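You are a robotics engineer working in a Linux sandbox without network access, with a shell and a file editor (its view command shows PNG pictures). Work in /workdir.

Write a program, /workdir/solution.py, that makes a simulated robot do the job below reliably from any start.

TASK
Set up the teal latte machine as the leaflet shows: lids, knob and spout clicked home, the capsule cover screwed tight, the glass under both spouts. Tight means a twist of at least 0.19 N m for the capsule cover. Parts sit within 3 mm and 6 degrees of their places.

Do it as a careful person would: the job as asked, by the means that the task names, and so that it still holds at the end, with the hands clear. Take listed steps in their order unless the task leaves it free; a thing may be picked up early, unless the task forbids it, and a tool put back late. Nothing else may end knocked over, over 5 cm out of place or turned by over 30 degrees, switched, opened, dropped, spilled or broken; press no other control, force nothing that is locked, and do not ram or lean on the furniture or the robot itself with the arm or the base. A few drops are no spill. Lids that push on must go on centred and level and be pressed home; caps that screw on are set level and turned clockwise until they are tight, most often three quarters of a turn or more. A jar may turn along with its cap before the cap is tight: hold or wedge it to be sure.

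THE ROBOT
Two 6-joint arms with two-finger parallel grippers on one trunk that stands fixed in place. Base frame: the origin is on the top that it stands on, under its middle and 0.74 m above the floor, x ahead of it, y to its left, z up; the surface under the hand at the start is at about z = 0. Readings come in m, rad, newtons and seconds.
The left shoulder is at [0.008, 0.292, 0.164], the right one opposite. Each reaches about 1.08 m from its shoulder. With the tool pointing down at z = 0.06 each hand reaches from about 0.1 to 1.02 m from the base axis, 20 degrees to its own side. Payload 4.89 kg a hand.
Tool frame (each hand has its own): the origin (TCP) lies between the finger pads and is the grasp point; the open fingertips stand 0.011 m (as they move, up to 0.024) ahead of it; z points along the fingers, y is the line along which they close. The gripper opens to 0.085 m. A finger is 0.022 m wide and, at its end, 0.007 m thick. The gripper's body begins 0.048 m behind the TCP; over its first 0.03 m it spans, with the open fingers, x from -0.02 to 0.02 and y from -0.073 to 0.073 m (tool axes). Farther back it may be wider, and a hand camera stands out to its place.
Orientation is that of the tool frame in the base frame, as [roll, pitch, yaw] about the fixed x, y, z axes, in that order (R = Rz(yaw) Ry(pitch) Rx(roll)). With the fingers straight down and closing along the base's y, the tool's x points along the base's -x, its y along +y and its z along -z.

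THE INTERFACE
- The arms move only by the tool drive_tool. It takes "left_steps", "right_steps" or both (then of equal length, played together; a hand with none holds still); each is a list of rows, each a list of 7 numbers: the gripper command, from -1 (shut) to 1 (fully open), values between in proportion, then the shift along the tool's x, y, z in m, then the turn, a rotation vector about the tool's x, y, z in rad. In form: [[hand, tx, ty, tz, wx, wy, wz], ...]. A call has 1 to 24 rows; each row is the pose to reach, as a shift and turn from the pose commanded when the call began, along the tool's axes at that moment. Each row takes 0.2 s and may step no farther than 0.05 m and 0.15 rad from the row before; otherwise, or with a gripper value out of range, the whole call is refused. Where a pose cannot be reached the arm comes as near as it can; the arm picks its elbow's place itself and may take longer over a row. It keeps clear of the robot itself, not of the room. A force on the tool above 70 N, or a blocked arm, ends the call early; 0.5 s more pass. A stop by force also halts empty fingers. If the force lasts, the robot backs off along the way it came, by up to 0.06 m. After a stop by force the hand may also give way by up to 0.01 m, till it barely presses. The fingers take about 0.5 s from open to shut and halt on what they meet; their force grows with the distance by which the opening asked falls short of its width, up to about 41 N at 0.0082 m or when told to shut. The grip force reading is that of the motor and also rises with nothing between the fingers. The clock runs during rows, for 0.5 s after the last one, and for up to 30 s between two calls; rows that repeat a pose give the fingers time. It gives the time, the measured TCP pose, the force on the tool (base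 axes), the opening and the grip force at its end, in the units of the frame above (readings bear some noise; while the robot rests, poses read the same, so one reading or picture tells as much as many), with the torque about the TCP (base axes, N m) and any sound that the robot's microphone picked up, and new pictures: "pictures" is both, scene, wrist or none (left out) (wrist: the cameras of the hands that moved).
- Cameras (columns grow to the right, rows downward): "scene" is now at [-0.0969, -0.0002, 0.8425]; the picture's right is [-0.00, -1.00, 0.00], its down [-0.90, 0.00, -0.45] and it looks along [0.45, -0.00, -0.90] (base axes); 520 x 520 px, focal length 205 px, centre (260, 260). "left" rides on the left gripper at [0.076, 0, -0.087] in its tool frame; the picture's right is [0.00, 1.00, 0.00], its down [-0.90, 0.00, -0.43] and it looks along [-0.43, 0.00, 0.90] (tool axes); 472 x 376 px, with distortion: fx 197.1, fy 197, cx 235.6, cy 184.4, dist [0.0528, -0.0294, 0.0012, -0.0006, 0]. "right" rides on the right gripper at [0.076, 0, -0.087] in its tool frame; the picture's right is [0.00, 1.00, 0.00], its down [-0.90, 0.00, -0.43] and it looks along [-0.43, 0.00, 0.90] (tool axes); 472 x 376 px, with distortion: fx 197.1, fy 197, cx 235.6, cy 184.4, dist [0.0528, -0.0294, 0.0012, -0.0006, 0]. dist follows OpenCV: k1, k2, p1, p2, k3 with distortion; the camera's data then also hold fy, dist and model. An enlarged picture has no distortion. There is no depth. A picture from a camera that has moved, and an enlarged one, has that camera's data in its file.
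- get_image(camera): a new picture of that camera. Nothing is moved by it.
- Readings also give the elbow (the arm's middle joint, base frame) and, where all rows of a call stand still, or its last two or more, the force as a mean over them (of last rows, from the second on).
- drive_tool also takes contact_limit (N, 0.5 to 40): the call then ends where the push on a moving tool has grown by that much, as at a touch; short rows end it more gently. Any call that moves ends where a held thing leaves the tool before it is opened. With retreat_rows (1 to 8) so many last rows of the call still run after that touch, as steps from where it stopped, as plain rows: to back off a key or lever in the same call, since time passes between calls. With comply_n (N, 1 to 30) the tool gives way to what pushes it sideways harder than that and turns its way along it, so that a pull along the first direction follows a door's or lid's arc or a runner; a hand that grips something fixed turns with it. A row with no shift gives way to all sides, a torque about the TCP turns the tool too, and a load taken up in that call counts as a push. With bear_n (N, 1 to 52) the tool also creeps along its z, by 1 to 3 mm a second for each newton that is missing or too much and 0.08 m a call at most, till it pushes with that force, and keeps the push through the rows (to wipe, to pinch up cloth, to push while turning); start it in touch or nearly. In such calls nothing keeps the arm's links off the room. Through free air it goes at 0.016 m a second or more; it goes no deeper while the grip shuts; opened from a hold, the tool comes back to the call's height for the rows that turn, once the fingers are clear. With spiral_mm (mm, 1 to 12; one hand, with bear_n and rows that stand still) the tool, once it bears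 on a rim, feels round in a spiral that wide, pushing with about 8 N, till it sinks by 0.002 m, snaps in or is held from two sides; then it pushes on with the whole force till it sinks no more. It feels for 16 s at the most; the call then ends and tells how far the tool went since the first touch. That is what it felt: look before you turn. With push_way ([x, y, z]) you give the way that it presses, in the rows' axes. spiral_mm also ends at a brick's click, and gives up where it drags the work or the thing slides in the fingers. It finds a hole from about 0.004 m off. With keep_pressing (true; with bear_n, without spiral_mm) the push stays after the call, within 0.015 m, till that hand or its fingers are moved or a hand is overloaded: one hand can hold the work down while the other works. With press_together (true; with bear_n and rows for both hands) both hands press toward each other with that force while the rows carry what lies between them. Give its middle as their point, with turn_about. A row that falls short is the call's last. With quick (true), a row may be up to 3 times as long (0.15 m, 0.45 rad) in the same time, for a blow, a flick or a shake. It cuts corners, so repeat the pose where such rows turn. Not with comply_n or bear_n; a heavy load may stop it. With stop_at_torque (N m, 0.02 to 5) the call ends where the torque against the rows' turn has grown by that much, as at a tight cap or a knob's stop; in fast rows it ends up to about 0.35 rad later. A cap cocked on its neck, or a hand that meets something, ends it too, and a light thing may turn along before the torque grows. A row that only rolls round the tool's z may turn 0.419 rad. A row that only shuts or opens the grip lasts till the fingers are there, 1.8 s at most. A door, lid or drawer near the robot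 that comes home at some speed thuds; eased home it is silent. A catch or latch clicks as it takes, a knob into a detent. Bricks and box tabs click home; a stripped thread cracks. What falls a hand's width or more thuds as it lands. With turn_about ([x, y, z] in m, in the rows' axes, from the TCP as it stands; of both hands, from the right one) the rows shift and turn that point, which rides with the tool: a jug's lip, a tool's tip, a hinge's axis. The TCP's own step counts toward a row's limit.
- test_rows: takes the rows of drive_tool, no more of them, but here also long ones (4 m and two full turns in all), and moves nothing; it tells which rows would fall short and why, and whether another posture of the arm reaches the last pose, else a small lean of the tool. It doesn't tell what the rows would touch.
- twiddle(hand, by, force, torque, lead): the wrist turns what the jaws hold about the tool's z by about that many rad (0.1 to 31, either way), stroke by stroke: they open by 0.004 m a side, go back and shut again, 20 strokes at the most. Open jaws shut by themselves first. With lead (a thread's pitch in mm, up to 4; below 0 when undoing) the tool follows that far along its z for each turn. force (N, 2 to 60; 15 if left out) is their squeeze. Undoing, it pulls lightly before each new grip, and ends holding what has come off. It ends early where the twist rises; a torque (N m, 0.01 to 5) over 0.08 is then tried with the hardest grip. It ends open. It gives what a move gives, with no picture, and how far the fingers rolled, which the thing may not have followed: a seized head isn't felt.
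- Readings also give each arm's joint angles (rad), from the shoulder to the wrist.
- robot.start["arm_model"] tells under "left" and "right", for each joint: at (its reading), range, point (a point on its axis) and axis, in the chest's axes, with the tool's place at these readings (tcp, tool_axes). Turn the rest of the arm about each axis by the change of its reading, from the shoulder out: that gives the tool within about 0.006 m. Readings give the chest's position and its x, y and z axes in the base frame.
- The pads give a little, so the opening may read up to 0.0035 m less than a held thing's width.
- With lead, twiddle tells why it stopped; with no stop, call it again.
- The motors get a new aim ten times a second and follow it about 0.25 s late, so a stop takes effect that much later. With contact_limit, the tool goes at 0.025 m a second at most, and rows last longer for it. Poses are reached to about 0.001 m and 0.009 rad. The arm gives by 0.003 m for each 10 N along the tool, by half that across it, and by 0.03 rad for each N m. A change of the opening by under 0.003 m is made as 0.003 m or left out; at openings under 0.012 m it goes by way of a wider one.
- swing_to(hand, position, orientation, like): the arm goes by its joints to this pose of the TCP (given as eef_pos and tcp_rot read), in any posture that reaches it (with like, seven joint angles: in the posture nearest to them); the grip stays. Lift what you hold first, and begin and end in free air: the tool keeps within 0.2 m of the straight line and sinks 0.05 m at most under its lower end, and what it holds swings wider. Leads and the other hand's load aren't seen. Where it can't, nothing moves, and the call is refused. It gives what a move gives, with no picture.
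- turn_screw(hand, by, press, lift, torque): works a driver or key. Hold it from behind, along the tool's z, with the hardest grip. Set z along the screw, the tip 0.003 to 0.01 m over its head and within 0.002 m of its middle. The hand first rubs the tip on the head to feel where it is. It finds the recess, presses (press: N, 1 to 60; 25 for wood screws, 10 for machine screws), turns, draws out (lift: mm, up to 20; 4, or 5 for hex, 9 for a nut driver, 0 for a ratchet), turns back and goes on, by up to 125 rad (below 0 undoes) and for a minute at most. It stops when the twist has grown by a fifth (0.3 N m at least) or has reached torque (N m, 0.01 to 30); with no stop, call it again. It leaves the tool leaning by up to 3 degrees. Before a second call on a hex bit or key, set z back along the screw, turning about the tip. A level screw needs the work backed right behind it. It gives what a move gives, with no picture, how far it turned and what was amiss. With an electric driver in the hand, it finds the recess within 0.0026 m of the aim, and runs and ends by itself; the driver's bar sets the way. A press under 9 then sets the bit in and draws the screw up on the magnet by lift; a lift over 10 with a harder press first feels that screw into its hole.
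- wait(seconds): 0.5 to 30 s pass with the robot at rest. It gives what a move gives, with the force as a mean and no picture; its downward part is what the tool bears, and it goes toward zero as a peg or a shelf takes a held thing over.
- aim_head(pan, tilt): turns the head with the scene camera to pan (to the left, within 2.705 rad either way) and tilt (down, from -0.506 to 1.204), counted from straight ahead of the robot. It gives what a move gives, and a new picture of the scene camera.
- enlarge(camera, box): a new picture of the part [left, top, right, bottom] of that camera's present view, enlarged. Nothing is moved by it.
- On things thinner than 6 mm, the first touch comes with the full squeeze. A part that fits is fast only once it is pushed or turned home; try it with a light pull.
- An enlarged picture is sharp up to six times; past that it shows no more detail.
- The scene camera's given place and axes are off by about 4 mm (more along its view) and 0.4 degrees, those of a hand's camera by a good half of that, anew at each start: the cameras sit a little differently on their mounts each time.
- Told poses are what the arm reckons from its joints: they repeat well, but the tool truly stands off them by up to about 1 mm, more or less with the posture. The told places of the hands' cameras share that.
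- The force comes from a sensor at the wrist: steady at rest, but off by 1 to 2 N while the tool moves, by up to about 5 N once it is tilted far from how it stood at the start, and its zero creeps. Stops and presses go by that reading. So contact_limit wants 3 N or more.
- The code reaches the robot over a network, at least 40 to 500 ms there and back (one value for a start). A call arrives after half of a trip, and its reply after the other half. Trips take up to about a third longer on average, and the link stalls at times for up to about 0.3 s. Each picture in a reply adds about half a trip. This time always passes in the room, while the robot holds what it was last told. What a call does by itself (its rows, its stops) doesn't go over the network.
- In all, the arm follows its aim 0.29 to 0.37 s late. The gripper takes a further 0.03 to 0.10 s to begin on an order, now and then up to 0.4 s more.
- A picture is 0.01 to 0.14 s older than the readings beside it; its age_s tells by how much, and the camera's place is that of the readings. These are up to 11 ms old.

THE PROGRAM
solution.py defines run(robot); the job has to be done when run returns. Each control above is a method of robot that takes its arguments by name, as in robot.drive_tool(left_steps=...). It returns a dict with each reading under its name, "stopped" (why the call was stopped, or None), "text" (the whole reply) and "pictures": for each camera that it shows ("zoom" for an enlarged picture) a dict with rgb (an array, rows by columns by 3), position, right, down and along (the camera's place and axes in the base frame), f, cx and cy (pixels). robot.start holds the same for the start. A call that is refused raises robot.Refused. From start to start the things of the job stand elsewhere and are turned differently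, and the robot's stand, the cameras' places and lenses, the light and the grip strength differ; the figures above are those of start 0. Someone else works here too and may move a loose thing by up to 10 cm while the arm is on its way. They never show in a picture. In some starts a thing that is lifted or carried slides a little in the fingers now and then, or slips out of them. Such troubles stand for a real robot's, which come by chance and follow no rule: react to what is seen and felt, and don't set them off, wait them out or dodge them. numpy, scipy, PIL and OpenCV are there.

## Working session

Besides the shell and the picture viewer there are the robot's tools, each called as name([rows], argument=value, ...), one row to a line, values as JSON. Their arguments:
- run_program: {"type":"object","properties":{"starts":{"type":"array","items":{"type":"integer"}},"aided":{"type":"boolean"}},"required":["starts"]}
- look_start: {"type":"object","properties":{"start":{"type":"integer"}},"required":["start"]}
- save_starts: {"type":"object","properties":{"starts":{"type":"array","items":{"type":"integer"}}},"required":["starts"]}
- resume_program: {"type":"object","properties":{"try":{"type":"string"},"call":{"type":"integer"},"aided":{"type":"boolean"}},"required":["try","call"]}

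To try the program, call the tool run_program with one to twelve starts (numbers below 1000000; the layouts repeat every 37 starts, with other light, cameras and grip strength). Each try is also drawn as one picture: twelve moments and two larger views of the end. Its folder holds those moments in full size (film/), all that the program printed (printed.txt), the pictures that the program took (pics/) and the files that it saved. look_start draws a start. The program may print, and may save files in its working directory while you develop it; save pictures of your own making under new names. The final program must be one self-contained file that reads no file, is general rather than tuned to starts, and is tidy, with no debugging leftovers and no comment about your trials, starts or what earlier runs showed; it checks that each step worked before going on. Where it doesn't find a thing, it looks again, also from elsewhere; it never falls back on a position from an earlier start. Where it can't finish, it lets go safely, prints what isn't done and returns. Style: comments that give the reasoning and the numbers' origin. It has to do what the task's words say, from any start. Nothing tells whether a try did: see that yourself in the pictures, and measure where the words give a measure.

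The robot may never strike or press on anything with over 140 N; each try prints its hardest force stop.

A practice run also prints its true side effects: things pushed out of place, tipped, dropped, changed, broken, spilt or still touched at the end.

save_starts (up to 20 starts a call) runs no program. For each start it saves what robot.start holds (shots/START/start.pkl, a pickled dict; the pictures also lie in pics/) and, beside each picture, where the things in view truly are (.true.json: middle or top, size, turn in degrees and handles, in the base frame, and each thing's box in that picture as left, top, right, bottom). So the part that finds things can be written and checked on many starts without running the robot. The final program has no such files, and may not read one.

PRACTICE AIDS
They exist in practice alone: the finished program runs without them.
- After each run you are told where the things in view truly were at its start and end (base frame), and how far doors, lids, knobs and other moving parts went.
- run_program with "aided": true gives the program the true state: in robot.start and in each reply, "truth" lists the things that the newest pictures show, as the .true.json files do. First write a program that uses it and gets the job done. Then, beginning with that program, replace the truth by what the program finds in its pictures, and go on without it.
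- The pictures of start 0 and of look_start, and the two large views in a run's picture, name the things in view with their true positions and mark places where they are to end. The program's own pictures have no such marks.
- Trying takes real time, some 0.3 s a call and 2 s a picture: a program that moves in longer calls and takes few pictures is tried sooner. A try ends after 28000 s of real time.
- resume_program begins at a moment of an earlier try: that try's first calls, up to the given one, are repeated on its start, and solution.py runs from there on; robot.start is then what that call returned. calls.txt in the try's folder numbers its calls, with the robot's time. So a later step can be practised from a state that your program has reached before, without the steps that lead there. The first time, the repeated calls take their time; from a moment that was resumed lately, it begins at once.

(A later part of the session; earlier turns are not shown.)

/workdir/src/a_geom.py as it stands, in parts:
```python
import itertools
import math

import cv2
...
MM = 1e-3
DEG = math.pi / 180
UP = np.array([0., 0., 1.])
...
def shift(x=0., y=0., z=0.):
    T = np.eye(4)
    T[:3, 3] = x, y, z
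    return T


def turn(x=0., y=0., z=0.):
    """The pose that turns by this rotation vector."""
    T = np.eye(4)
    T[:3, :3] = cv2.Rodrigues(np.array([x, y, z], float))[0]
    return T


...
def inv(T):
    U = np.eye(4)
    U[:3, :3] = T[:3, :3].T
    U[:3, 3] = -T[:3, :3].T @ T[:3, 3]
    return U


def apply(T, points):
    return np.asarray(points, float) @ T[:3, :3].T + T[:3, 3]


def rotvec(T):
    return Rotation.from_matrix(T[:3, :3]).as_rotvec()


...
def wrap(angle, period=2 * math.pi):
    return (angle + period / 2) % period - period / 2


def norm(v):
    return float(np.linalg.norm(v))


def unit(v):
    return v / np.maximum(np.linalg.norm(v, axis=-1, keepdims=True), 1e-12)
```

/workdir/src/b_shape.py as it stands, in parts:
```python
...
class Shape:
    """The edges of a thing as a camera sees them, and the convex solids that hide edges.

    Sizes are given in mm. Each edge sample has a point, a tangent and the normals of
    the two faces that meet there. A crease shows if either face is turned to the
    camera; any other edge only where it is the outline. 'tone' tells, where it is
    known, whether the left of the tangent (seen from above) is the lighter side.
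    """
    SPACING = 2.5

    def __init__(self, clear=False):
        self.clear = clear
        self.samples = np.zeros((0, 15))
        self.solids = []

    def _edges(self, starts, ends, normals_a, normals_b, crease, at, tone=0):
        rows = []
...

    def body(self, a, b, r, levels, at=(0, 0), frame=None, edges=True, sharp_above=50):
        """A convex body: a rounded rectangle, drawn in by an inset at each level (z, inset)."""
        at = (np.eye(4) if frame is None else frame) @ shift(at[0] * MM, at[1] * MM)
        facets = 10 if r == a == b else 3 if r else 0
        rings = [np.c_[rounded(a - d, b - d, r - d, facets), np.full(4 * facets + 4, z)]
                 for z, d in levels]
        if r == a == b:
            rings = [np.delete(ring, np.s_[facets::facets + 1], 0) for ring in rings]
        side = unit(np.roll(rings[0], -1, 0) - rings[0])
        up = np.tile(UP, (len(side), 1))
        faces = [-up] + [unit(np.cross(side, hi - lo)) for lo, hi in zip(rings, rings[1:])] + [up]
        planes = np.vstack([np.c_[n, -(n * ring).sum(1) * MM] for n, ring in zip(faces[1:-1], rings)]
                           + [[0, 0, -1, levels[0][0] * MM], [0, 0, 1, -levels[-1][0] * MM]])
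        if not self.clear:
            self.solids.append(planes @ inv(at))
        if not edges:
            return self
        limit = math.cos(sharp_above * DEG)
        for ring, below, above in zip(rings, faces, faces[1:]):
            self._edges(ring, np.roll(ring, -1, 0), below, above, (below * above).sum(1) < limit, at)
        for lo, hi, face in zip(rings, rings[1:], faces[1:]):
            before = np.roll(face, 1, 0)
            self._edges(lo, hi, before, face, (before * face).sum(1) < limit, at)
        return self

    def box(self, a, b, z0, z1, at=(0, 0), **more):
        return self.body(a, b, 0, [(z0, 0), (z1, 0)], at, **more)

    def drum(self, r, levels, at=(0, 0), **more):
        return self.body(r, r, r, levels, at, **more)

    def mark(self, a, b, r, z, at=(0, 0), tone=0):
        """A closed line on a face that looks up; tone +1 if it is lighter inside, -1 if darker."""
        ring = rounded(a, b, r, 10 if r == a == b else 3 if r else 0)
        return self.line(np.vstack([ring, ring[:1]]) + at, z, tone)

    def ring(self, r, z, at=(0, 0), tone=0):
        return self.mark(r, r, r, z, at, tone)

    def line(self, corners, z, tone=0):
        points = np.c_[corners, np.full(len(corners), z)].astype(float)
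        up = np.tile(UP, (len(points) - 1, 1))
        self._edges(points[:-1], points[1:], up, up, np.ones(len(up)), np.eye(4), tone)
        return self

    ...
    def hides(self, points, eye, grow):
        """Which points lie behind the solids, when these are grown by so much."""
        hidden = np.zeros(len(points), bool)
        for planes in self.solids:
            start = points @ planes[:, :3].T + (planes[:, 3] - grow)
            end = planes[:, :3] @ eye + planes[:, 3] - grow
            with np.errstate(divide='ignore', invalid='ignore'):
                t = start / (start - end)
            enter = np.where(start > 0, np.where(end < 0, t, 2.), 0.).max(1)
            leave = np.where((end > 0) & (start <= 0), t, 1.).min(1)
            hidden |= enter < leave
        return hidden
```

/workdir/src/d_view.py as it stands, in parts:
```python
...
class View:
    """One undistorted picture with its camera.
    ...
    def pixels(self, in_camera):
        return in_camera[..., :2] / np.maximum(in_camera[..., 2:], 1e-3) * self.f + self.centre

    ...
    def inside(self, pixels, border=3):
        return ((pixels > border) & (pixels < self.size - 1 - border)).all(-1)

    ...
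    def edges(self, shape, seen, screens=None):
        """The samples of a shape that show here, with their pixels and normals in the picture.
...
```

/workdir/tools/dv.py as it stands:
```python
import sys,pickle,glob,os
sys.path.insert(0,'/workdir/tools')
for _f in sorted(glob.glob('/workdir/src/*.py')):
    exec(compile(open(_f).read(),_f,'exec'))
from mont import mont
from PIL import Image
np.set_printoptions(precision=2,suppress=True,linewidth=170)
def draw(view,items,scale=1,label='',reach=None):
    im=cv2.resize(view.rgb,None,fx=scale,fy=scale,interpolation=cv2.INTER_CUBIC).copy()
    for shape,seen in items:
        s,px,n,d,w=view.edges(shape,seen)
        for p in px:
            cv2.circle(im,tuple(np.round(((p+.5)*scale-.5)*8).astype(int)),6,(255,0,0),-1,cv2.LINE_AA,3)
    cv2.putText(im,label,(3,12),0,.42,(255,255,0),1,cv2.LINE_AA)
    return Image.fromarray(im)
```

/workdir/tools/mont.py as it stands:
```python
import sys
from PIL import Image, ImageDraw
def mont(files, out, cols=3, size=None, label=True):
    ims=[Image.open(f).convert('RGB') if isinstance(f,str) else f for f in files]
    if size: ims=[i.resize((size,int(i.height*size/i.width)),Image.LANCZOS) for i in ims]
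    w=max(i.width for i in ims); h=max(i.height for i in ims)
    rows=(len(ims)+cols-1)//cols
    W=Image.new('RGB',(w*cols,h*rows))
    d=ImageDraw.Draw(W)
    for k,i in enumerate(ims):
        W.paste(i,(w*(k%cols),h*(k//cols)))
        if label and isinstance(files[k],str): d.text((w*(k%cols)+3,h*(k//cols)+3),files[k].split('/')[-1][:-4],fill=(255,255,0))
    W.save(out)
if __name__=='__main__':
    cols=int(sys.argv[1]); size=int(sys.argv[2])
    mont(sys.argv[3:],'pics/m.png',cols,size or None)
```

View /workdir/pics/m.png

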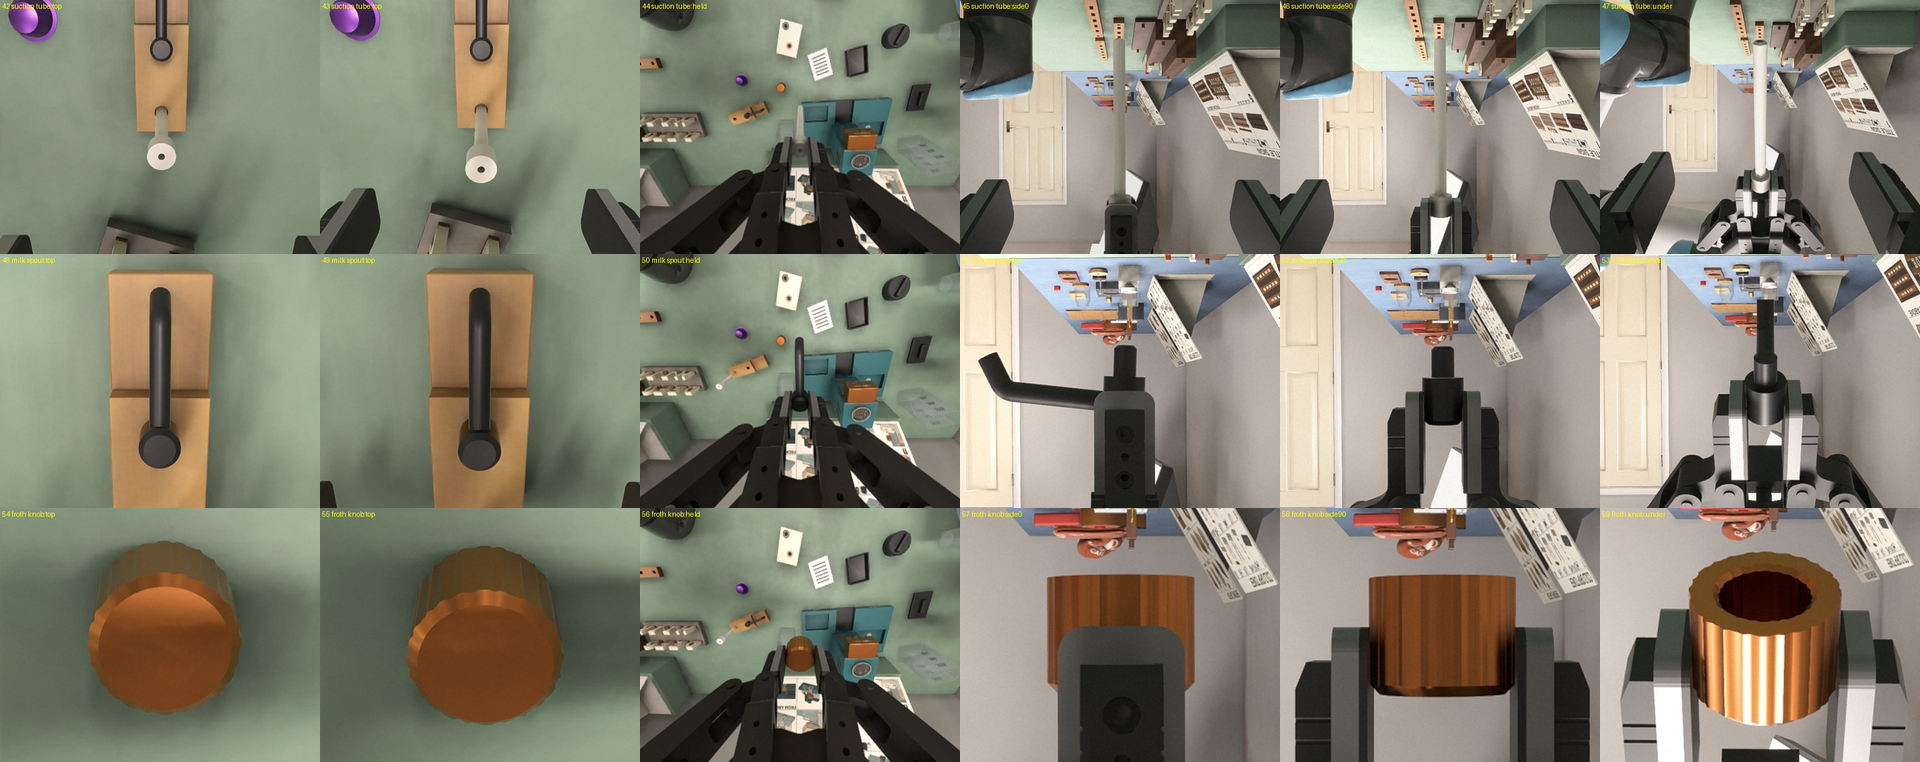

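```bash
cd /workdir && python3 - <<'E'
s=open('src/b_shape.py').read()
s=s.replace('''    """The edges of a thing as a camera sees them, and the convex solids that hide edges.

''','''    """The edges of a thing as a camera sees them, the convex solids that hide edges, and the
    rounded blocks that the arms keep clear of.

''')
s=s.replace('''        self.solids = []

''','''        self.solids, self.blocks = [], []

''')
s=s.replace('''    def body(self, a, b, r, levels, at=(0, 0), frame=None, edges=True, sharp_above=50):
        """A convex body: a rounded rectangle, drawn in by an inset at each level (z, inset)."""
        at = (np.eye(4) if frame is None else frame) @ shift(at[0] * MM, at[1] * MM)
''','''    def body(self, a, b, r, levels, at=(0, 0), frame=None, edges='creases', hides=True):
        """A convex body: a rounded rectangle, drawn in by an inset at each level (z, inset).

        edges is 'creases', 'outline' (for a body whose corners are rounded off) or None.
        """
        at = (np.eye(4) if frame is None else frame) @ shift(at[0] * MM, at[1] * MM)
        low, high = levels[0][0], levels[-1][0]
        self.blocks.append((at @ shift(z=(low + high) / 2 * MM), np.array([a, b, (high - low) / 2, r]) * MM))
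''')
s=s.replace('''                           + [[0, 0, -1, levels[0][0] * MM], [0, 0, 1, -levels[-1][0] * MM]])
        if not self.clear:
            self.solids.append(planes @ inv(at))
        if not edges:
            return self
        limit = math.cos(sharp_above * DEG)
''','''                           + [[0, 0, -1, low * MM], [0, 0, 1, -high * MM]])
        if hides and not self.clear:
            middle, size = self.blocks[-1]
            self.solids.append((planes @ inv(at), middle[:3, 3], norm(size[:3])))
        if not edges:
            return self
        limit = math.cos(50 * DEG) if edges == 'creases' else -1
''')
s=s.replace('''        hidden = np.zeros(len(points), bool)
        for planes in self.solids:
            start = points @ planes[:, :3].T + (planes[:, 3] - grow)
''','''        hidden = np.zeros(len(points), bool)
        rays = unit(points - eye)
        for planes, middle, radius in self.solids:
            offset = middle - eye
            near = ~hidden & (offset @ offset - (rays @ offset) ** 2 < (radius + 2 * MM) ** 2)
            if not near.any():
                continue
            start = points[near] @ planes[:, :3].T + (planes[:, 3] - grow)
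''')
s=s.replace('''            hidden |= enter < leave
        return hidden
''','''            hidden[near] = enter < leave
        return hidden

    def rod(self, r, start, end, **more):
        """A round rod between two points."""
        way = np.subtract(end, start, dtype=float)
        axis = unit(np.cross(UP, way)) * math.acos(way[2] / norm(way))
        frame = shift(*np.multiply(start, MM)) @ turn(*axis)
        return self.drum(r, [(0, 0), (norm(way), 0)], frame=frame, **more)

    @functools.cached_property
    def hull(self):
        """At most 80 points, spread evenly over the edges."""
        points = self.samples[:, :3]
        chosen, gaps = [], np.full(len(points), np.inf)
        while len(chosen) < 80 and gaps.max() > 3 * MM:
            chosen.append(points[gaps.argmax()])
            gaps = np.minimum(gaps, np.linalg.norm(points - chosen[-1], axis=1))
        return np.array(chosen)
''')
open('src/b_shape.py','w').write(s)
s=open('src/a_geom.py').read()
s=s.replace('import itertools\nimport math\n','import functools\nimport itertools\nimport math\nfrom collections import namedtuple\n')
s=s.replace('''def rotvec(T):''','''def raised(T, height):
    return shift(z=height) @ T


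def between(A, B, share):
    """The pose this far along the straight way from A to B."""
    step = inv(A) @ B
    return A @ shift(*step[:3, 3] * share) @ turn(*rotvec(step) * share)


def rotvec(T):''')
open('src/a_geom.py','w').write(s)
E
cat > src/c_kit.py <<'E'


# ------------------------------------------------------------- the gripper
# Sizes in mm and tool axes, measured in pictures that one hand took of the other.

def fingertip(width):
    """How far the fingertips stand ahead of the TCP: they swing on links of 57 mm."""
    return .0245 - .0572 + math.sqrt(.0572 ** 2 - (width / 2 - .005) ** 2)


def finger_joints(width):
    """Half the opening, the fingertip's z, and the (y, z) of the joints of a finger's links."""
    half, tip = width / 2 / MM, fingertip(width) / MM
    knuckle = np.array([57, -64]) + np.array([7, -25]) * width / .085
    return half, tip, np.array([(13, -80), (half + 8, tip - 43), (half + 26, tip - 51), knuckle, (35, -90)])


@functools.lru_cache
def hand_shape(width):
    """What the hand hides from its own camera."""
    half, tip, joints = finger_joints(width)
    shape = Shape().body(19, 34, 12, [(-100, 0), (-48, 3)], edges=None)
    for side in (-1, 1):
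        shape.box(11, 3.7, tip - 38, tip, (0, side * (half + 3.5)), edges=None)
        shape.box(8, 3.5, tip - 40, tip - 5, (0, side * (half + 10)), edges=None)
        for (a, b), depth in zip(zip(joints, joints[1:]), (20, 15, 15, 15)):
            y, z = b - a
            frame = shift(0, side * a[0] * MM, a[1] * MM) @ turn(x=math.atan2(-side * y, z))
            shape.box(depth, 8, -6, math.hypot(y, z) + 6, frame=frame, edges=None)
    return shape


@functools.lru_cache
def hand_balls(width):
    """Balls (x, y, z, radius in m) that fill the hand: those of the fingers, and the rest."""
    half, tip, joints = finger_joints(width)
    fingers = [(x, half + 3.5, tip - z, 3.5) for x in (-7.5, 0, 7.5) for z in (3.5, 11, 21, 33)]
    fingers += [(x, half + 8, tip - z, 5) for x in (-3, 3) for z in (11, 21, 33)]
    body = [(x, *(a + (b - a) * share), 8) for (a, b), depth in zip(zip(joints, joints[1:]), (12, 7, 7, 7))
            for x in (-depth, depth) for share in (.5, 1)]
    body += [(0, 9, -64, 17), (0, 25, -84, 19)]
    fingers, body = (np.vstack([side, np.multiply(side, (1, -1, 1, 1))]) for side in (fingers, body))
    body = np.vstack([body, [(0, 0, -z, 40) for z in (115, 140, 170, 200)],
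                      [(-42, 0, -95, 18), (-42, 0, -112, 18), (82, 0, -99, 21), (54, 0, -108, 12)]])
    return fingers * MM, body * MM


Grip = namedtuple('Grip', 'tool width cost')


def tool_at(point, yaw, tilt, width):
    """The tool with its fingertips' middle at this point.

    With yaw and tilt 0 the fingers point down and close along y, with the camera towards -x;
    a tilt leans the hand towards its camera's side.
    """
    return shift(*point) @ turn(z=yaw) @ turn(y=math.pi - tilt) @ shift(z=-fingertip(width))


def grips(width, low, yaws, tilts=(0, 15, -15, 30, -30), ahead=(0,), best_tilt=0):
    """Ways to hold a part where it is this wide, with no fingertip lower than 'low' (mm).

    Yaws and tilts are in degrees; 'ahead' moves the fingertips along the pads' width.
    """
    out = []
    for yaw, tilt, step in itertools.product(yaws, tilts, ahead):
        # The lower corner of a tilted pad, which is 22 mm wide, sets the height.
        point = apply(turn(z=yaw * DEG), [step * MM, 0, (low + 11 * abs(math.sin(tilt * DEG))) * MM])
        out.append(Grip(tool_at(point, yaw * DEG, tilt * DEG, width * MM), width * MM, abs(tilt - best_tilt) / 15))
    return out


# ----------------------------------------------------- the machine's parts
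# All sizes (mm) were measured in the hand cameras' pictures. A thing's frame stands under
# its middle; the machine's x runs to its right and its y to its back.

class Thing:
    """period: the turn after which it looks the same (0: round). colours: what it looks like."""

    def __init__(self, name, shape, period=2 * math.pi, colours=()):
        self.name, self.shape, self.period, self.colours = name, shape, period, colours
        self.height = max(frame[2, 3] + size[2] for frame, size in shape.blocks)


class Part(Thing):
    """A thing that has a seat on a host.

    depth: how far (mm) it sinks between first entering the seat and being home.
    """

    def __init__(self, name, shape, period, colours, grips, host, seat, depth, clicks=False):
        super().__init__(name, shape, period, colours)
        self.grips, self.host, self.clicks = grips, host, clicks
        self.seat, self.depth = shift(*np.multiply(seat, MM)), depth * MM


def machine_shape():
    shape = Shape()
    for half, middle in ((58.5, -84.5), (55.5, 87.5)):
        shape.box(half, 85, 3, 28, (middle, 0), hides=False)
    shape.box(29, 47, 3, 28, (3, 38), edges=None, hides=False).line([(-26, -9), (32, -9)], 28)
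    shape.mark(38.7, 28.2, 0, 28, (95, -45)).mark(43.7, 28.2, 0, 28, (-91, 20)).ring(8, 13, (-91, 20), 1)
    shape.body(41.5, 41.5, 5, [(28, 0), (172, 0), (174, .8), (175, 2.5)], (3, 38), edges='outline')
    shape.body(34, 21, 3, [(138, 0), (172, 0), (173.5, .6), (174.5, 2)], (3, -23.5), edges='outline')
    shape.drum(7, [(127, 3), (138, 0)], (3, -35), edges=None)
    shape.drum(22.5, [(175, 0), (183, 0)], (3, 25.2), edges=None, hides=False)
    shape.ring(22.5, 183, (3, 25.2), 1).ring(20.5, 183, (3, 25.2), -1)
    for i, j in itertools.product(range(-2, 3), repeat=2):
        shape.mark(1.3, 1.3, 0, 175, (3 + 4.7 * i, 25.2 + 4.7 * j), -1)
    return shape


def grid_shape():
    shape = Shape().box(28, 37, 6, 14).box(24.5, 33.5, 0, 6, edges=None)
    for slot in range(6):
        shape.mark(19.3, 2, 0, 14, (0, (slot - 2.5) * 9.5))
    return shape


def vessel_shape(half, height):
    """A clear box with walls of 2.5 mm, whose rim is lighter than its surroundings."""
    shape = Shape(clear=True).body(half, 27, 4, [(0, 0), (height, 0)], edges='outline')
    return shape.mark(half, 27, 4, height, tone=1).mark(half - 2.5, 24.5, 2, height, tone=-1)


def frothing_lid_shape():
    shape = Shape().box(38, 27.5, 6, 30).box(34.3, 23.6, 0, 6, edges=None)
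    for hole in ((-26, -13), (14, 4)):
        shape.ring(8.3, 30, hole, -1).ring(6, 30, hole, 1).ring(4.8, 30, hole, -1)
    return shape


ANY_YAW = range(0, 360, 20)
MACHINE = Thing('machine', machine_shape(), colours=('teal', 'copper'))
TRAY = Part('drip tray',
            Shape().body(28, 37, 4, [(0, 1.2), (1.2, 0), (23, 0), (24, 1)], edges='outline').mark(25.3, 34.1, 2, 24),
            math.pi, ('dark',), grips(56, 10, (90, -90), (0, 12, 24), (-32,), 12)
            + grips(56, 10, (90, -90), (0, -12, -24), (32,), 12), MACHINE, (3, -47, 4), 24)
GRID = Part('drip grid', grid_shape(), math.pi, ('dark', 'pale'),
            grips(56, 7, (90, -90), (18, 26, 34), (-24, -16, -8), 18), TRAY, (0, 0, 18), 6)
TANK = Part('water tank', vessel_shape(42.5, 140), math.pi, ('clear',),
            grips(54, 112, (0, 180)), MACHINE, (-91, 20, 13), 15)
TANK_LID = Part('tank lid',
                Shape().body(43, 27.5, 2, [(6, 1), (7, 0), (11, 0), (12, 1)], edges='outline')
                .body(21.5, 6, 2.5, [(12, 0), (24.5, 0), (26, 1.5)], edges='outline')
                .box(39.3, 23.7, 0, 6, edges=None),
                math.pi, ('dark',), grips(12, 13.5, (0, 180)), TANK, (0, 0, 134), 6, clicks=True)
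CAPSULE = Part('capsule',
               Shape().drum(18.5, [(0, 0), (1, 0)], edges='outline')
               .drum(14.7, [(1, 0), (23.5, 2.7), (26, 4.4)], edges='outline').ring(10.3, 26),
               0, ('purple',), grips(26.5, 11, ANY_YAW), MACHINE, (3, 25.2, 175), 8)
COVER = Part('capsule cover',
             Shape().drum(27.5, [(0, 0), (32, 0), (34, 2.1)], edges='outline').ring(25.4, 34)
             .body(21.2, 5, 2, [(34, 0), (45, 0), (46, 1)], edges='outline'),
             math.pi, ('dark',), grips(55, 14, ANY_YAW), MACHINE, (3, 25.2, 175), 8)
CONTAINER = Part('milk container', vessel_shape(37.5, 95), math.pi, ('clear',),
                 grips(54, 67, (0, 180)), MACHINE, (95, -45, 13), 15)
FROTHING_LID = Part('frothing lid', frothing_lid_shape(), 2 * math.pi, ('pale',),
                    grips(55, 10, (0, 180)), CONTAINER, (0, 0, 89), 6, clicks=True)
TUBE = Part('suction tube',
            Shape().drum(4, [(0, 0), (111, 0)], edges='outline').drum(8, [(111, 0), (125, 0)]).ring(2, 125, tone=-1),
            0, ('pale',), grips(16, 113, ANY_YAW), FROTHING_LID, (14, 4, -81), 111)
KNOB = Part('froth knob', Shape().drum(14, [(0, 0), (20, 0), (22, 2)], edges='outline').ring(12, 22),
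            0, ('copper',), grips(28, 6, ANY_YAW), TUBE, (0, 0, 111), 14, clicks=True)
SPOUT = Part('milk spout',
             Shape().drum(4.3, [(0, 0), (12, 0)], edges='outline')
             .drum(8, [(12, 0), (28.5, 0), (30, 1.5)], edges='outline').ring(6.5, 30)
             .rod(4, (0, 0, 20.5), (-45, 0, 17), edges='outline').rod(4, (-45, 0, 17), (-52.5, 0, 4), edges='outline'),
             2 * math.pi, ('dark',), grips(16, 14.5, (0, 180), (0, 15, -15)), FROTHING_LID, (-26, -13, 18), 12, clicks=True)
GLASS = Part('glass',
             Shape(clear=True).drum(27.5, [(0, 5.2), (76, 0)], edges='outline')
             .ring(27.5, 76, tone=1).ring(24.4, 76, tone=-1),
             0, ('clear',), grips(52.5, 45, range(0, 360, 15), (-75, -60, 45, 60, 0), (6,), -60), GRID, (0, 0, 14), 0)
# The leaflet's order.
PARTS = [TRAY, GRID, TANK, TANK_LID, CAPSULE, COVER, CONTAINER, FROTHING_LID, TUBE, KNOB, SPOUT, GLASS]

# The tube and the spout are stuck in a wooden block, at these places.
BLOCK = Thing('drying block', Shape().box(40, 20, 0, 36, (22.5, 0)).box(22.5, 20, 0, 26, (-40, 0)), colours=('wood',))
IN_BLOCK = {TUBE: shift(.0465, 0, .006), SPOUT: shift(-.0023, 0, .024)}

# The leaflet (A3) leans back by 28 degrees on a riser. Its stand also tells where the
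# bench's walls are, and from where on the bench belongs to the neighbouring job.
LEAFLET = Thing('leaflet', Shape().box(210, 1, 0, 301, frame=shift(0, -.0925, .1) @ turn(x=-28.3 * DEG))
                .box(220, 103, 0, 100, (0, -3), edges=None), colours=('pale',))
ROOM = Thing('room', Shape().box(100, 900, 0, 1500, (-710, 0), edges=None).box(1500, 100, 0, 1500, (0, 195), edges=None)
             .box(300, 60, 0, 75, (740, -200), edges=None).box(300, 120, 0, 380, (880, 0), edges=None)
             .box(200, 400, 0, 200, (990, -300), edges=None))

# In the base frame: the bench's top, and the mast of the scene camera.
BENCH = Thing('bench', Shape().box(2000, 2000, -100, 0, edges=None))
MAST = Thing('mast', Shape().drum(58, [(0, 0), (42, 0)], edges=None).box(98, 31, 0, 118, (-15, 0), edges=None)
             .rod(30, (-8, 0, 100), (-100, 0, 500), edges=None).rod(45, (-100, 0, 500), (-130, 0, 900), edges=None))
E
cat > src/e_arm.py <<'E'


# ------------------------------------------------------------------- arms

class Arm:
    """The kinematics of one arm, elbow up, with the lengths of robot.start['arm_model'].

    The left arm is the mirror image of the right one, so both are worked out as a right arm.
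    """
    UPPER, FORE, SHOULDER, ASIDE, WRIST, TOOL = .425, .392, .164, .134, .1, .2421
    # The joints' ranges less a reserve, and off the stretched elbow and the flat wrist,
    # where small steps of the tool ask for large ones of the joints.
    LOW = np.array([-2.9, -1.6, .3, -1.05, .4, -2.97])
    HIGH = np.array([2.9, 1.9, 2.78, 4.65, 2.74, 2.97])
    # Radii of the balls of links(): column, shoulder, upper arm, elbow, forearm, wrist.
    RADII = np.repeat([.078, .066, .058, .066, .048, .05], [3, 3, 6, 4, 6, 8])

    def __init__(self, base):
        self.mirror = np.array([1., -np.sign(base[1]), 1.])
        self.base = np.array([base[0], -abs(base[1]), self.SHOULDER])

    @staticmethod
    def _plane(pan):
        return np.c_[np.cos(pan), np.sin(pan), 0 * pan], np.c_[-np.sin(pan), np.cos(pan), 0 * pan]

    def solve(self, poses):
        """Joint angles for each of these tool poses; NaN where there are none."""
        poses = np.reshape(poses, (-1, 4, 4))
        x, z, tcp = (poses[:, :3, k] * self.mirror for k in (0, 2, 3))
        wrist = tcp - self.TOOL * z - self.base
        with np.errstate(invalid='ignore'):
            pan = np.arctan2(wrist[:, 1], wrist[:, 0]) - np.arcsin(self.ASIDE / np.hypot(*wrist[:, :2].T))
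            ahead, side = self._plane(pan)
            link = unit(np.cross(z, side))
            end = wrist - self.WRIST * link
            far, high = (end * ahead).sum(1), end[:, 2]
            elbow = np.arccos((far ** 2 + high ** 2 - self.UPPER ** 2 - self.FORE ** 2) / (2 * self.UPPER * self.FORE))
            lift = np.arctan2(far, high) - np.arctan2(self.FORE * np.sin(elbow), self.UPPER + self.FORE * np.cos(elbow))
            pitch = lift + elbow + math.pi / 2 - np.arctan2((link * ahead).sum(1), link[:, 2])
            roll = np.arctan2((x * np.cross(link, z)).sum(1), -(x * link).sum(1))
            joints = np.c_[pan, lift, elbow, wrap(pitch - 1.8) + 1.8, np.arccos((z * side).sum(1)), roll]
        joints[~((joints > self.LOW) & (joints < self.HIGH)).all(1)] = np.nan
        return joints

    def links(self, joints):
        """The tool poses, and the middles of the balls that fill the links, for these joints."""
        pan, lift, elbow, pitch, swing, roll = np.reshape(joints, (-1, 6)).T
        ahead, side = self._plane(pan)

        def leaning(angle):
            return np.sin(angle)[:, None] * ahead + np.cos(angle)[:, None] * UP

        upper, fore = self.UPPER * leaning(lift), self.FORE * leaning(lift + elbow)
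        link = leaning(lift + elbow + math.pi / 2 - pitch)
        z = np.cos(swing)[:, None] * side + np.sin(swing)[:, None] * np.cross(side, link)
        x = np.sin(roll)[:, None] * np.cross(link, z) - np.cos(roll)[:, None] * link
        end = upper + fore + self.ASIDE * side
        wrist = end + self.WRIST * link
        balls = ([0 * side + UP * d for d in (-.13, -.06, .01)] + [side * d for d in (.07, .115, .158)]
                 + [upper * k / 7 + .138 * side for k in range(1, 7)] + [upper + side * d for d in (.158, .11, .06, .01)]
                 + [upper + fore * k / 7 + .007 * side for k in range(1, 7)]
                 + [end - side * d for d in (.145, .095, .05)] + [end + link * d for d in (-.02, .04)]
                 + [wrist + z * d for d in (-.02, .02, .05)])
        poses = np.tile(np.eye(4), (len(pan), 1, 1))
        x, z = x * self.mirror, z * self.mirror
        poses[:, :3] = np.dstack([x, np.cross(z, x), z, (self.base + wrist) * self.mirror + self.TOOL * z])
        return poses, (self.base + np.stack(balls, 1)) * self.mirror


def carried(poses, points):
    """These points of the tool frame, for each of the poses."""
    return points[:, :3] @ poses[:, :3, :3].transpose(0, 2, 1) + poses[:, None, :3, 3]


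def block_gaps(points, frame, size):
    """Distance from each point to a block with rounded upright corners; negative inside."""
    local = np.abs((points - frame[:3, 3]) @ frame[:3, :3]) - size[:3]
    x, y, z = local[..., 0] + size[3], local[..., 1] + size[3], local[..., 2]
    side = np.hypot(np.maximum(x, 0), np.maximum(y, 0)) + np.minimum(np.maximum(x, y), 0) - size[3]
    return np.hypot(np.maximum(side, 0), np.maximum(z, 0)) + np.minimum(np.maximum(side, z), 0)


def ball_gaps(middles, radii, others, other_radii):
    """The least gap between two sets of balls, for each row."""
    squares = ((middles ** 2).sum(-1)[..., None] + (others ** 2).sum(-1)[..., None, :]
               - 2 * middles @ np.swapaxes(others, -1, -2))
    return (np.sqrt(np.maximum(squares, 0)) - radii[:, None] - other_radii).min((-1, -2))


class Space:
    """The room that one arm has, among the things at their places and beside the other arm."""
    FAR = .05

    def __init__(self, arm, places, other, other_joints):
        self.arm = arm
        self.blocks = [(thing, pose @ frame, size) for thing, pose in places.items() for frame, size in thing.shape.blocks]
        poses, links = other.links(other_joints)
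        body = hand_balls(.085)[1]
        self.other = np.vstack([links[0], carried(poses, body)[0], poses[0, :3, 3]])
        # The robot itself refuses to come close to its other arm.
        self.other_radii = np.r_[other.RADII, body[:, 3], .055] + .02

    def gaps(self, joints, width, load=None, near=()):
        """The least free distance (FAR at the most, -1 out of reach) in each posture.

        load is (part, its pose in the tool). The fingers and the load are meant to come
        up to the things in 'near'. The links, whose balls are rough, get 8 mm on top.
        """
        joints = np.reshape(joints, (-1, 6))
        gaps = np.full(len(joints), -1.)
        valid = np.isfinite(joints).all(1)
        if not valid.any():
            return gaps
        poses, links = self.arm.links(joints[valid])
        fingers, body = hand_balls(round(width, 3))
        if load:
            hull = apply(load[1], load[0].shape.hull)
            fingers = np.vstack([fingers, np.c_[hull, np.full(len(hull), 2 * MM)]])
        groups = [(links[:, 3:], self.arm.RADII[3:] + 8 * MM, ()),
                  (carried(poses, body), body[:, 3], ()), (carried(poses, fingers), fingers[:, 3], near)]
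        least = np.full(len(poses), self.FAR)
        for middles, radii, skipped in groups:
            least = np.minimum(least, ball_gaps(middles, radii, self.other, self.other_radii))
            centre = middles.mean(1)
            extent = (np.linalg.norm(middles - centre[:, None], axis=2) + radii).max(1)
            for thing, frame, size in self.blocks:
                rows = block_gaps(centre, frame, size) - extent < least
                if thing not in skipped and rows.any():
                    least[rows] = np.minimum(least[rows], (block_gaps(middles[rows], frame, size) - radii).min(1))
        for middles, radii, _ in groups[1:]:
            least = np.minimum(least, ball_gaps(middles, radii, links[:, :20], self.arm.RADII[:20] + .01))
        gaps[valid] = least
        return gaps

    def line_gaps(self, lines, width, load=None, near=()):
        """The least gap along each of these chains of tool poses."""
        joints = self.arm.solve(lines).reshape(len(lines), -1, 6)
        # A jump of a joint means that the wrist would have to unwind on the way.
        joints[np.abs(np.diff(joints, axis=1)).max((1, 2), initial=0) > 1] = np.nan
        return self.gaps(joints, width, load, near).reshape(len(lines), -1).min(1)

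    def route(self, start, goal, width, load=None):
        """Joint angles, in small steps, of a free way between two postures; or None.

        The lowest way over the things comes first, and ways by chance postures last.
        """
        ends = np.array([start, goal])
        needed = min(.02, self.gaps(ends, width, load).min() - 1.5 * MM)
        poses = self.arm.links(ends)[0]

        def steps(postures):
            return np.vstack([np.linspace(a, b, 2 + int(np.abs(b - a).max() / .025))
                              for a, b in zip(postures, postures[1:])])

        def over(height):
            climbs = [self.arm.solve([raised(pose, max(0, height - pose[2, 3]) * k / 4) for k in range(1, 5)])
                      for pose in poses]
            return [start, *climbs[0]], [*climbs[1][::-1], goal]

        def ways():
            for height in np.arange(poses[:, 2, 3].min(), .56, .04):
                yield sum(over(height), [])
            chance = np.random.default_rng(0)
            for _ in range(250):
                up, down = over(chance.uniform(.15, .45))
                yield up + [(up[-1] + down[0]) / 2 + chance.normal(0, (.35, .25, .35, .3, .2, .8))] + down

        for way in ways():
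            way = np.array(way)
            if (np.isfinite(way).all() and (way[1:-1] > self.arm.LOW).all() and (way[1:-1] < self.arm.HIGH).all()
                    and self.gaps(way, width, load).min() >= needed):
                way = steps(way)
                gaps = self.gaps(way, width, load)
                # Away from its ends the way keeps the full distance.
                tcp = self.arm.links(way)[0][:, :3, 3]
                away = np.linalg.norm(tcp[:, None] - poses[:, :3, 3], axis=2).min(1)
                if (gaps >= np.minimum(.02, needed + .1 * np.maximum(away - .03, 0))).all():
                    return way
        return None
E
mv src/e_arm.py src/f_arm.py
cat > dev/t1.py <<'E'
exec(open('/workdir/tools/dv.py').read())
import time
for i in (0,3,7):
    s=pickle.load(open(f'shots/{i}/start.pkl','rb'))
    for side in ('left','right'):
        a=Arm(s['arm_model'][side]['point'][0]); T=shift(*s[side+'_eef_pos']); T[:3,:3]=Rotation.from_euler('xyz',s[side+'_tcp_rot']).as_matrix()
        q=a.solve(T); print(s['arm_model'][side]['point'][0],q, np.delete(s[side+'_joint angles'],2), np.abs(a.links(q)[0]-T).max())
a=Arm([.06,.42]); rng=np.random.default_rng(0); q=rng.uniform(a.LOW,a.HIGH,(1000,6)); q[:,1]=abs(q[:,1])*.5; q[:,2]*=.7;q[:,2]+=.3
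q2=a.solve(a.links(q)[0]); print((np.abs(q2-q).max(1)<1e-6).mean())
print(tool_at((0,0,0),0,.3,.03))
for p in PARTS+[MACHINE,BLOCK,LEAFLET]: print(p.name,len(p.shape.samples),len(p.shape.hull),p.height,len(getattr(p,'grips',[])))
# draw hand shape mask and arm balls
s=pickle.load(open('shots/0/start.pkl','rb')); ims=[]
L=pickle.load(open('runs/004_start5/log.pkl','rb'))
def toolT(p):
    T=np.eye(4); T[:3,3]=p['pose'][0]; T[:3,:3]=p['pose'][1]; return T
for p in [L[i] for i in (2,14,20,56)]:
    v=View(p,np.zeros(6)); T=toolT(p); u,w=np.meshgrid(np.arange(472),np.arange(376)); pts=np.dstack([(u-v.centre[0])/v.f,(w-v.centre[1])/v.f,np.ones(u.shape)]).reshape(-1,3)*.5
    there=inv(T)@v.pose; h=hand_shape(p['width']).hides(apply(there,pts),there[:3,3],1.2e-3).reshape(376,472)
    im=np.clip(v.rgb*2.,0,255).astype(np.uint8); c=cv2.findContours(h.astype(np.uint8),cv2.RETR_LIST,cv2.CHAIN_APPROX_NONE)[0]; cv2.drawContours(im,c,-1,(255,0,0)); ims.append(Image.fromarray(im))
for i in (0,9):
    s=pickle.load(open(f'shots/{i}/start.pkl','rb')); v=View(s['pictures']['scene'],np.zeros(6)); im=v.rgb.copy()
    for side in ('left','right'):
        a=Arm(s['arm_model'][side]['point'][0]); P,B=a.links(np.delete(s[side+'_joint angles'],2))
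        hb=np.vstack(hand_balls(.085))
        for c,r in zip(np.vstack([B[0],carried(P,hb)[0]]),np.r_[a.RADII,hb[:,3]]):
            cc=apply(inv(v.pose),c); cv2.circle(im,tuple(np.round(v.pixels(cc)).astype(int)),int(round(r*v.f/cc[2])),(255,0,0))
    ims.append(Image.fromarray(im))
mont(ims,'pics/m.png',3)
E
python3 dev/t1.py
```

```text
[0.06, 0.42, 0.0] [[0.39 0.24 1.24 1.48 1.57 0.39]] [0.39 0.24 1.24 1.48 1.57 0.39] 2.220446049250313e-16
[0.06, -0.42, 0.0] [[-0.15 -0.13  1.65  1.52  1.57 -0.15]] [-0.15 -0.13  1.65  1.52  1.57 -0.15] 3.3306690738754696e-16
[0.06, 0.42, 0.0] [[-0.34 -0.2   1.62  1.43  1.57 -0.34]] [-0.34 -0.2   1.62  1.43  1.57 -0.34] 3.3306690738754696e-16
[0.06, -0.42, 0.0] [[0.33 0.18 1.48 1.66 1.57 0.33]] [0.33 0.18 1.48 1.66 1.57 0.33] 2.9174991076990307e-16
[0.06, 0.42, 0.0] [[ 0.11 -0.06  1.62  1.56  1.57  0.11]] [ 0.11 -0.06  1.62  1.56  1.57  0.11] 3.009491120935584e-16
[0.06, -0.42, 0.0] [[ 0.04 -0.02  1.53  1.51  1.57  0.04]] [ 0.04 -0.02  1.53  1.51  1.57  0.04] 5.551115123125783e-16
0.993
[[-0.96  0.    0.3  -0.01]
 [ 0.    1.    0.    0.  ]
 [-0.3   0.   -0.96  0.02]
 [ 0.    0.    0.    1.  ]]
drip tray 686 80 0.024 12
drip grid 424 80 0.014 18
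water tank 1334 80 0.14 10
tank lid 776 80 0.026 10
capsule 680 80 0.026000000000000002 90
capsule cover 1098 80 0.046 90
milk container 1014 80 0.095 10
frothing lid 488 80 0.030000000000000002 10
suction tube 2200 80 0.125 90
froth knob 520 80 0.022 90
milk spout 1880 80 0.041317952942170014 6
glass 1480 80 0.076 120
machine 3543 80 0.183 0
drying block 424 80 0.036000000000000004 0
leaflet 1156 80 0.38301184170312885 0
```

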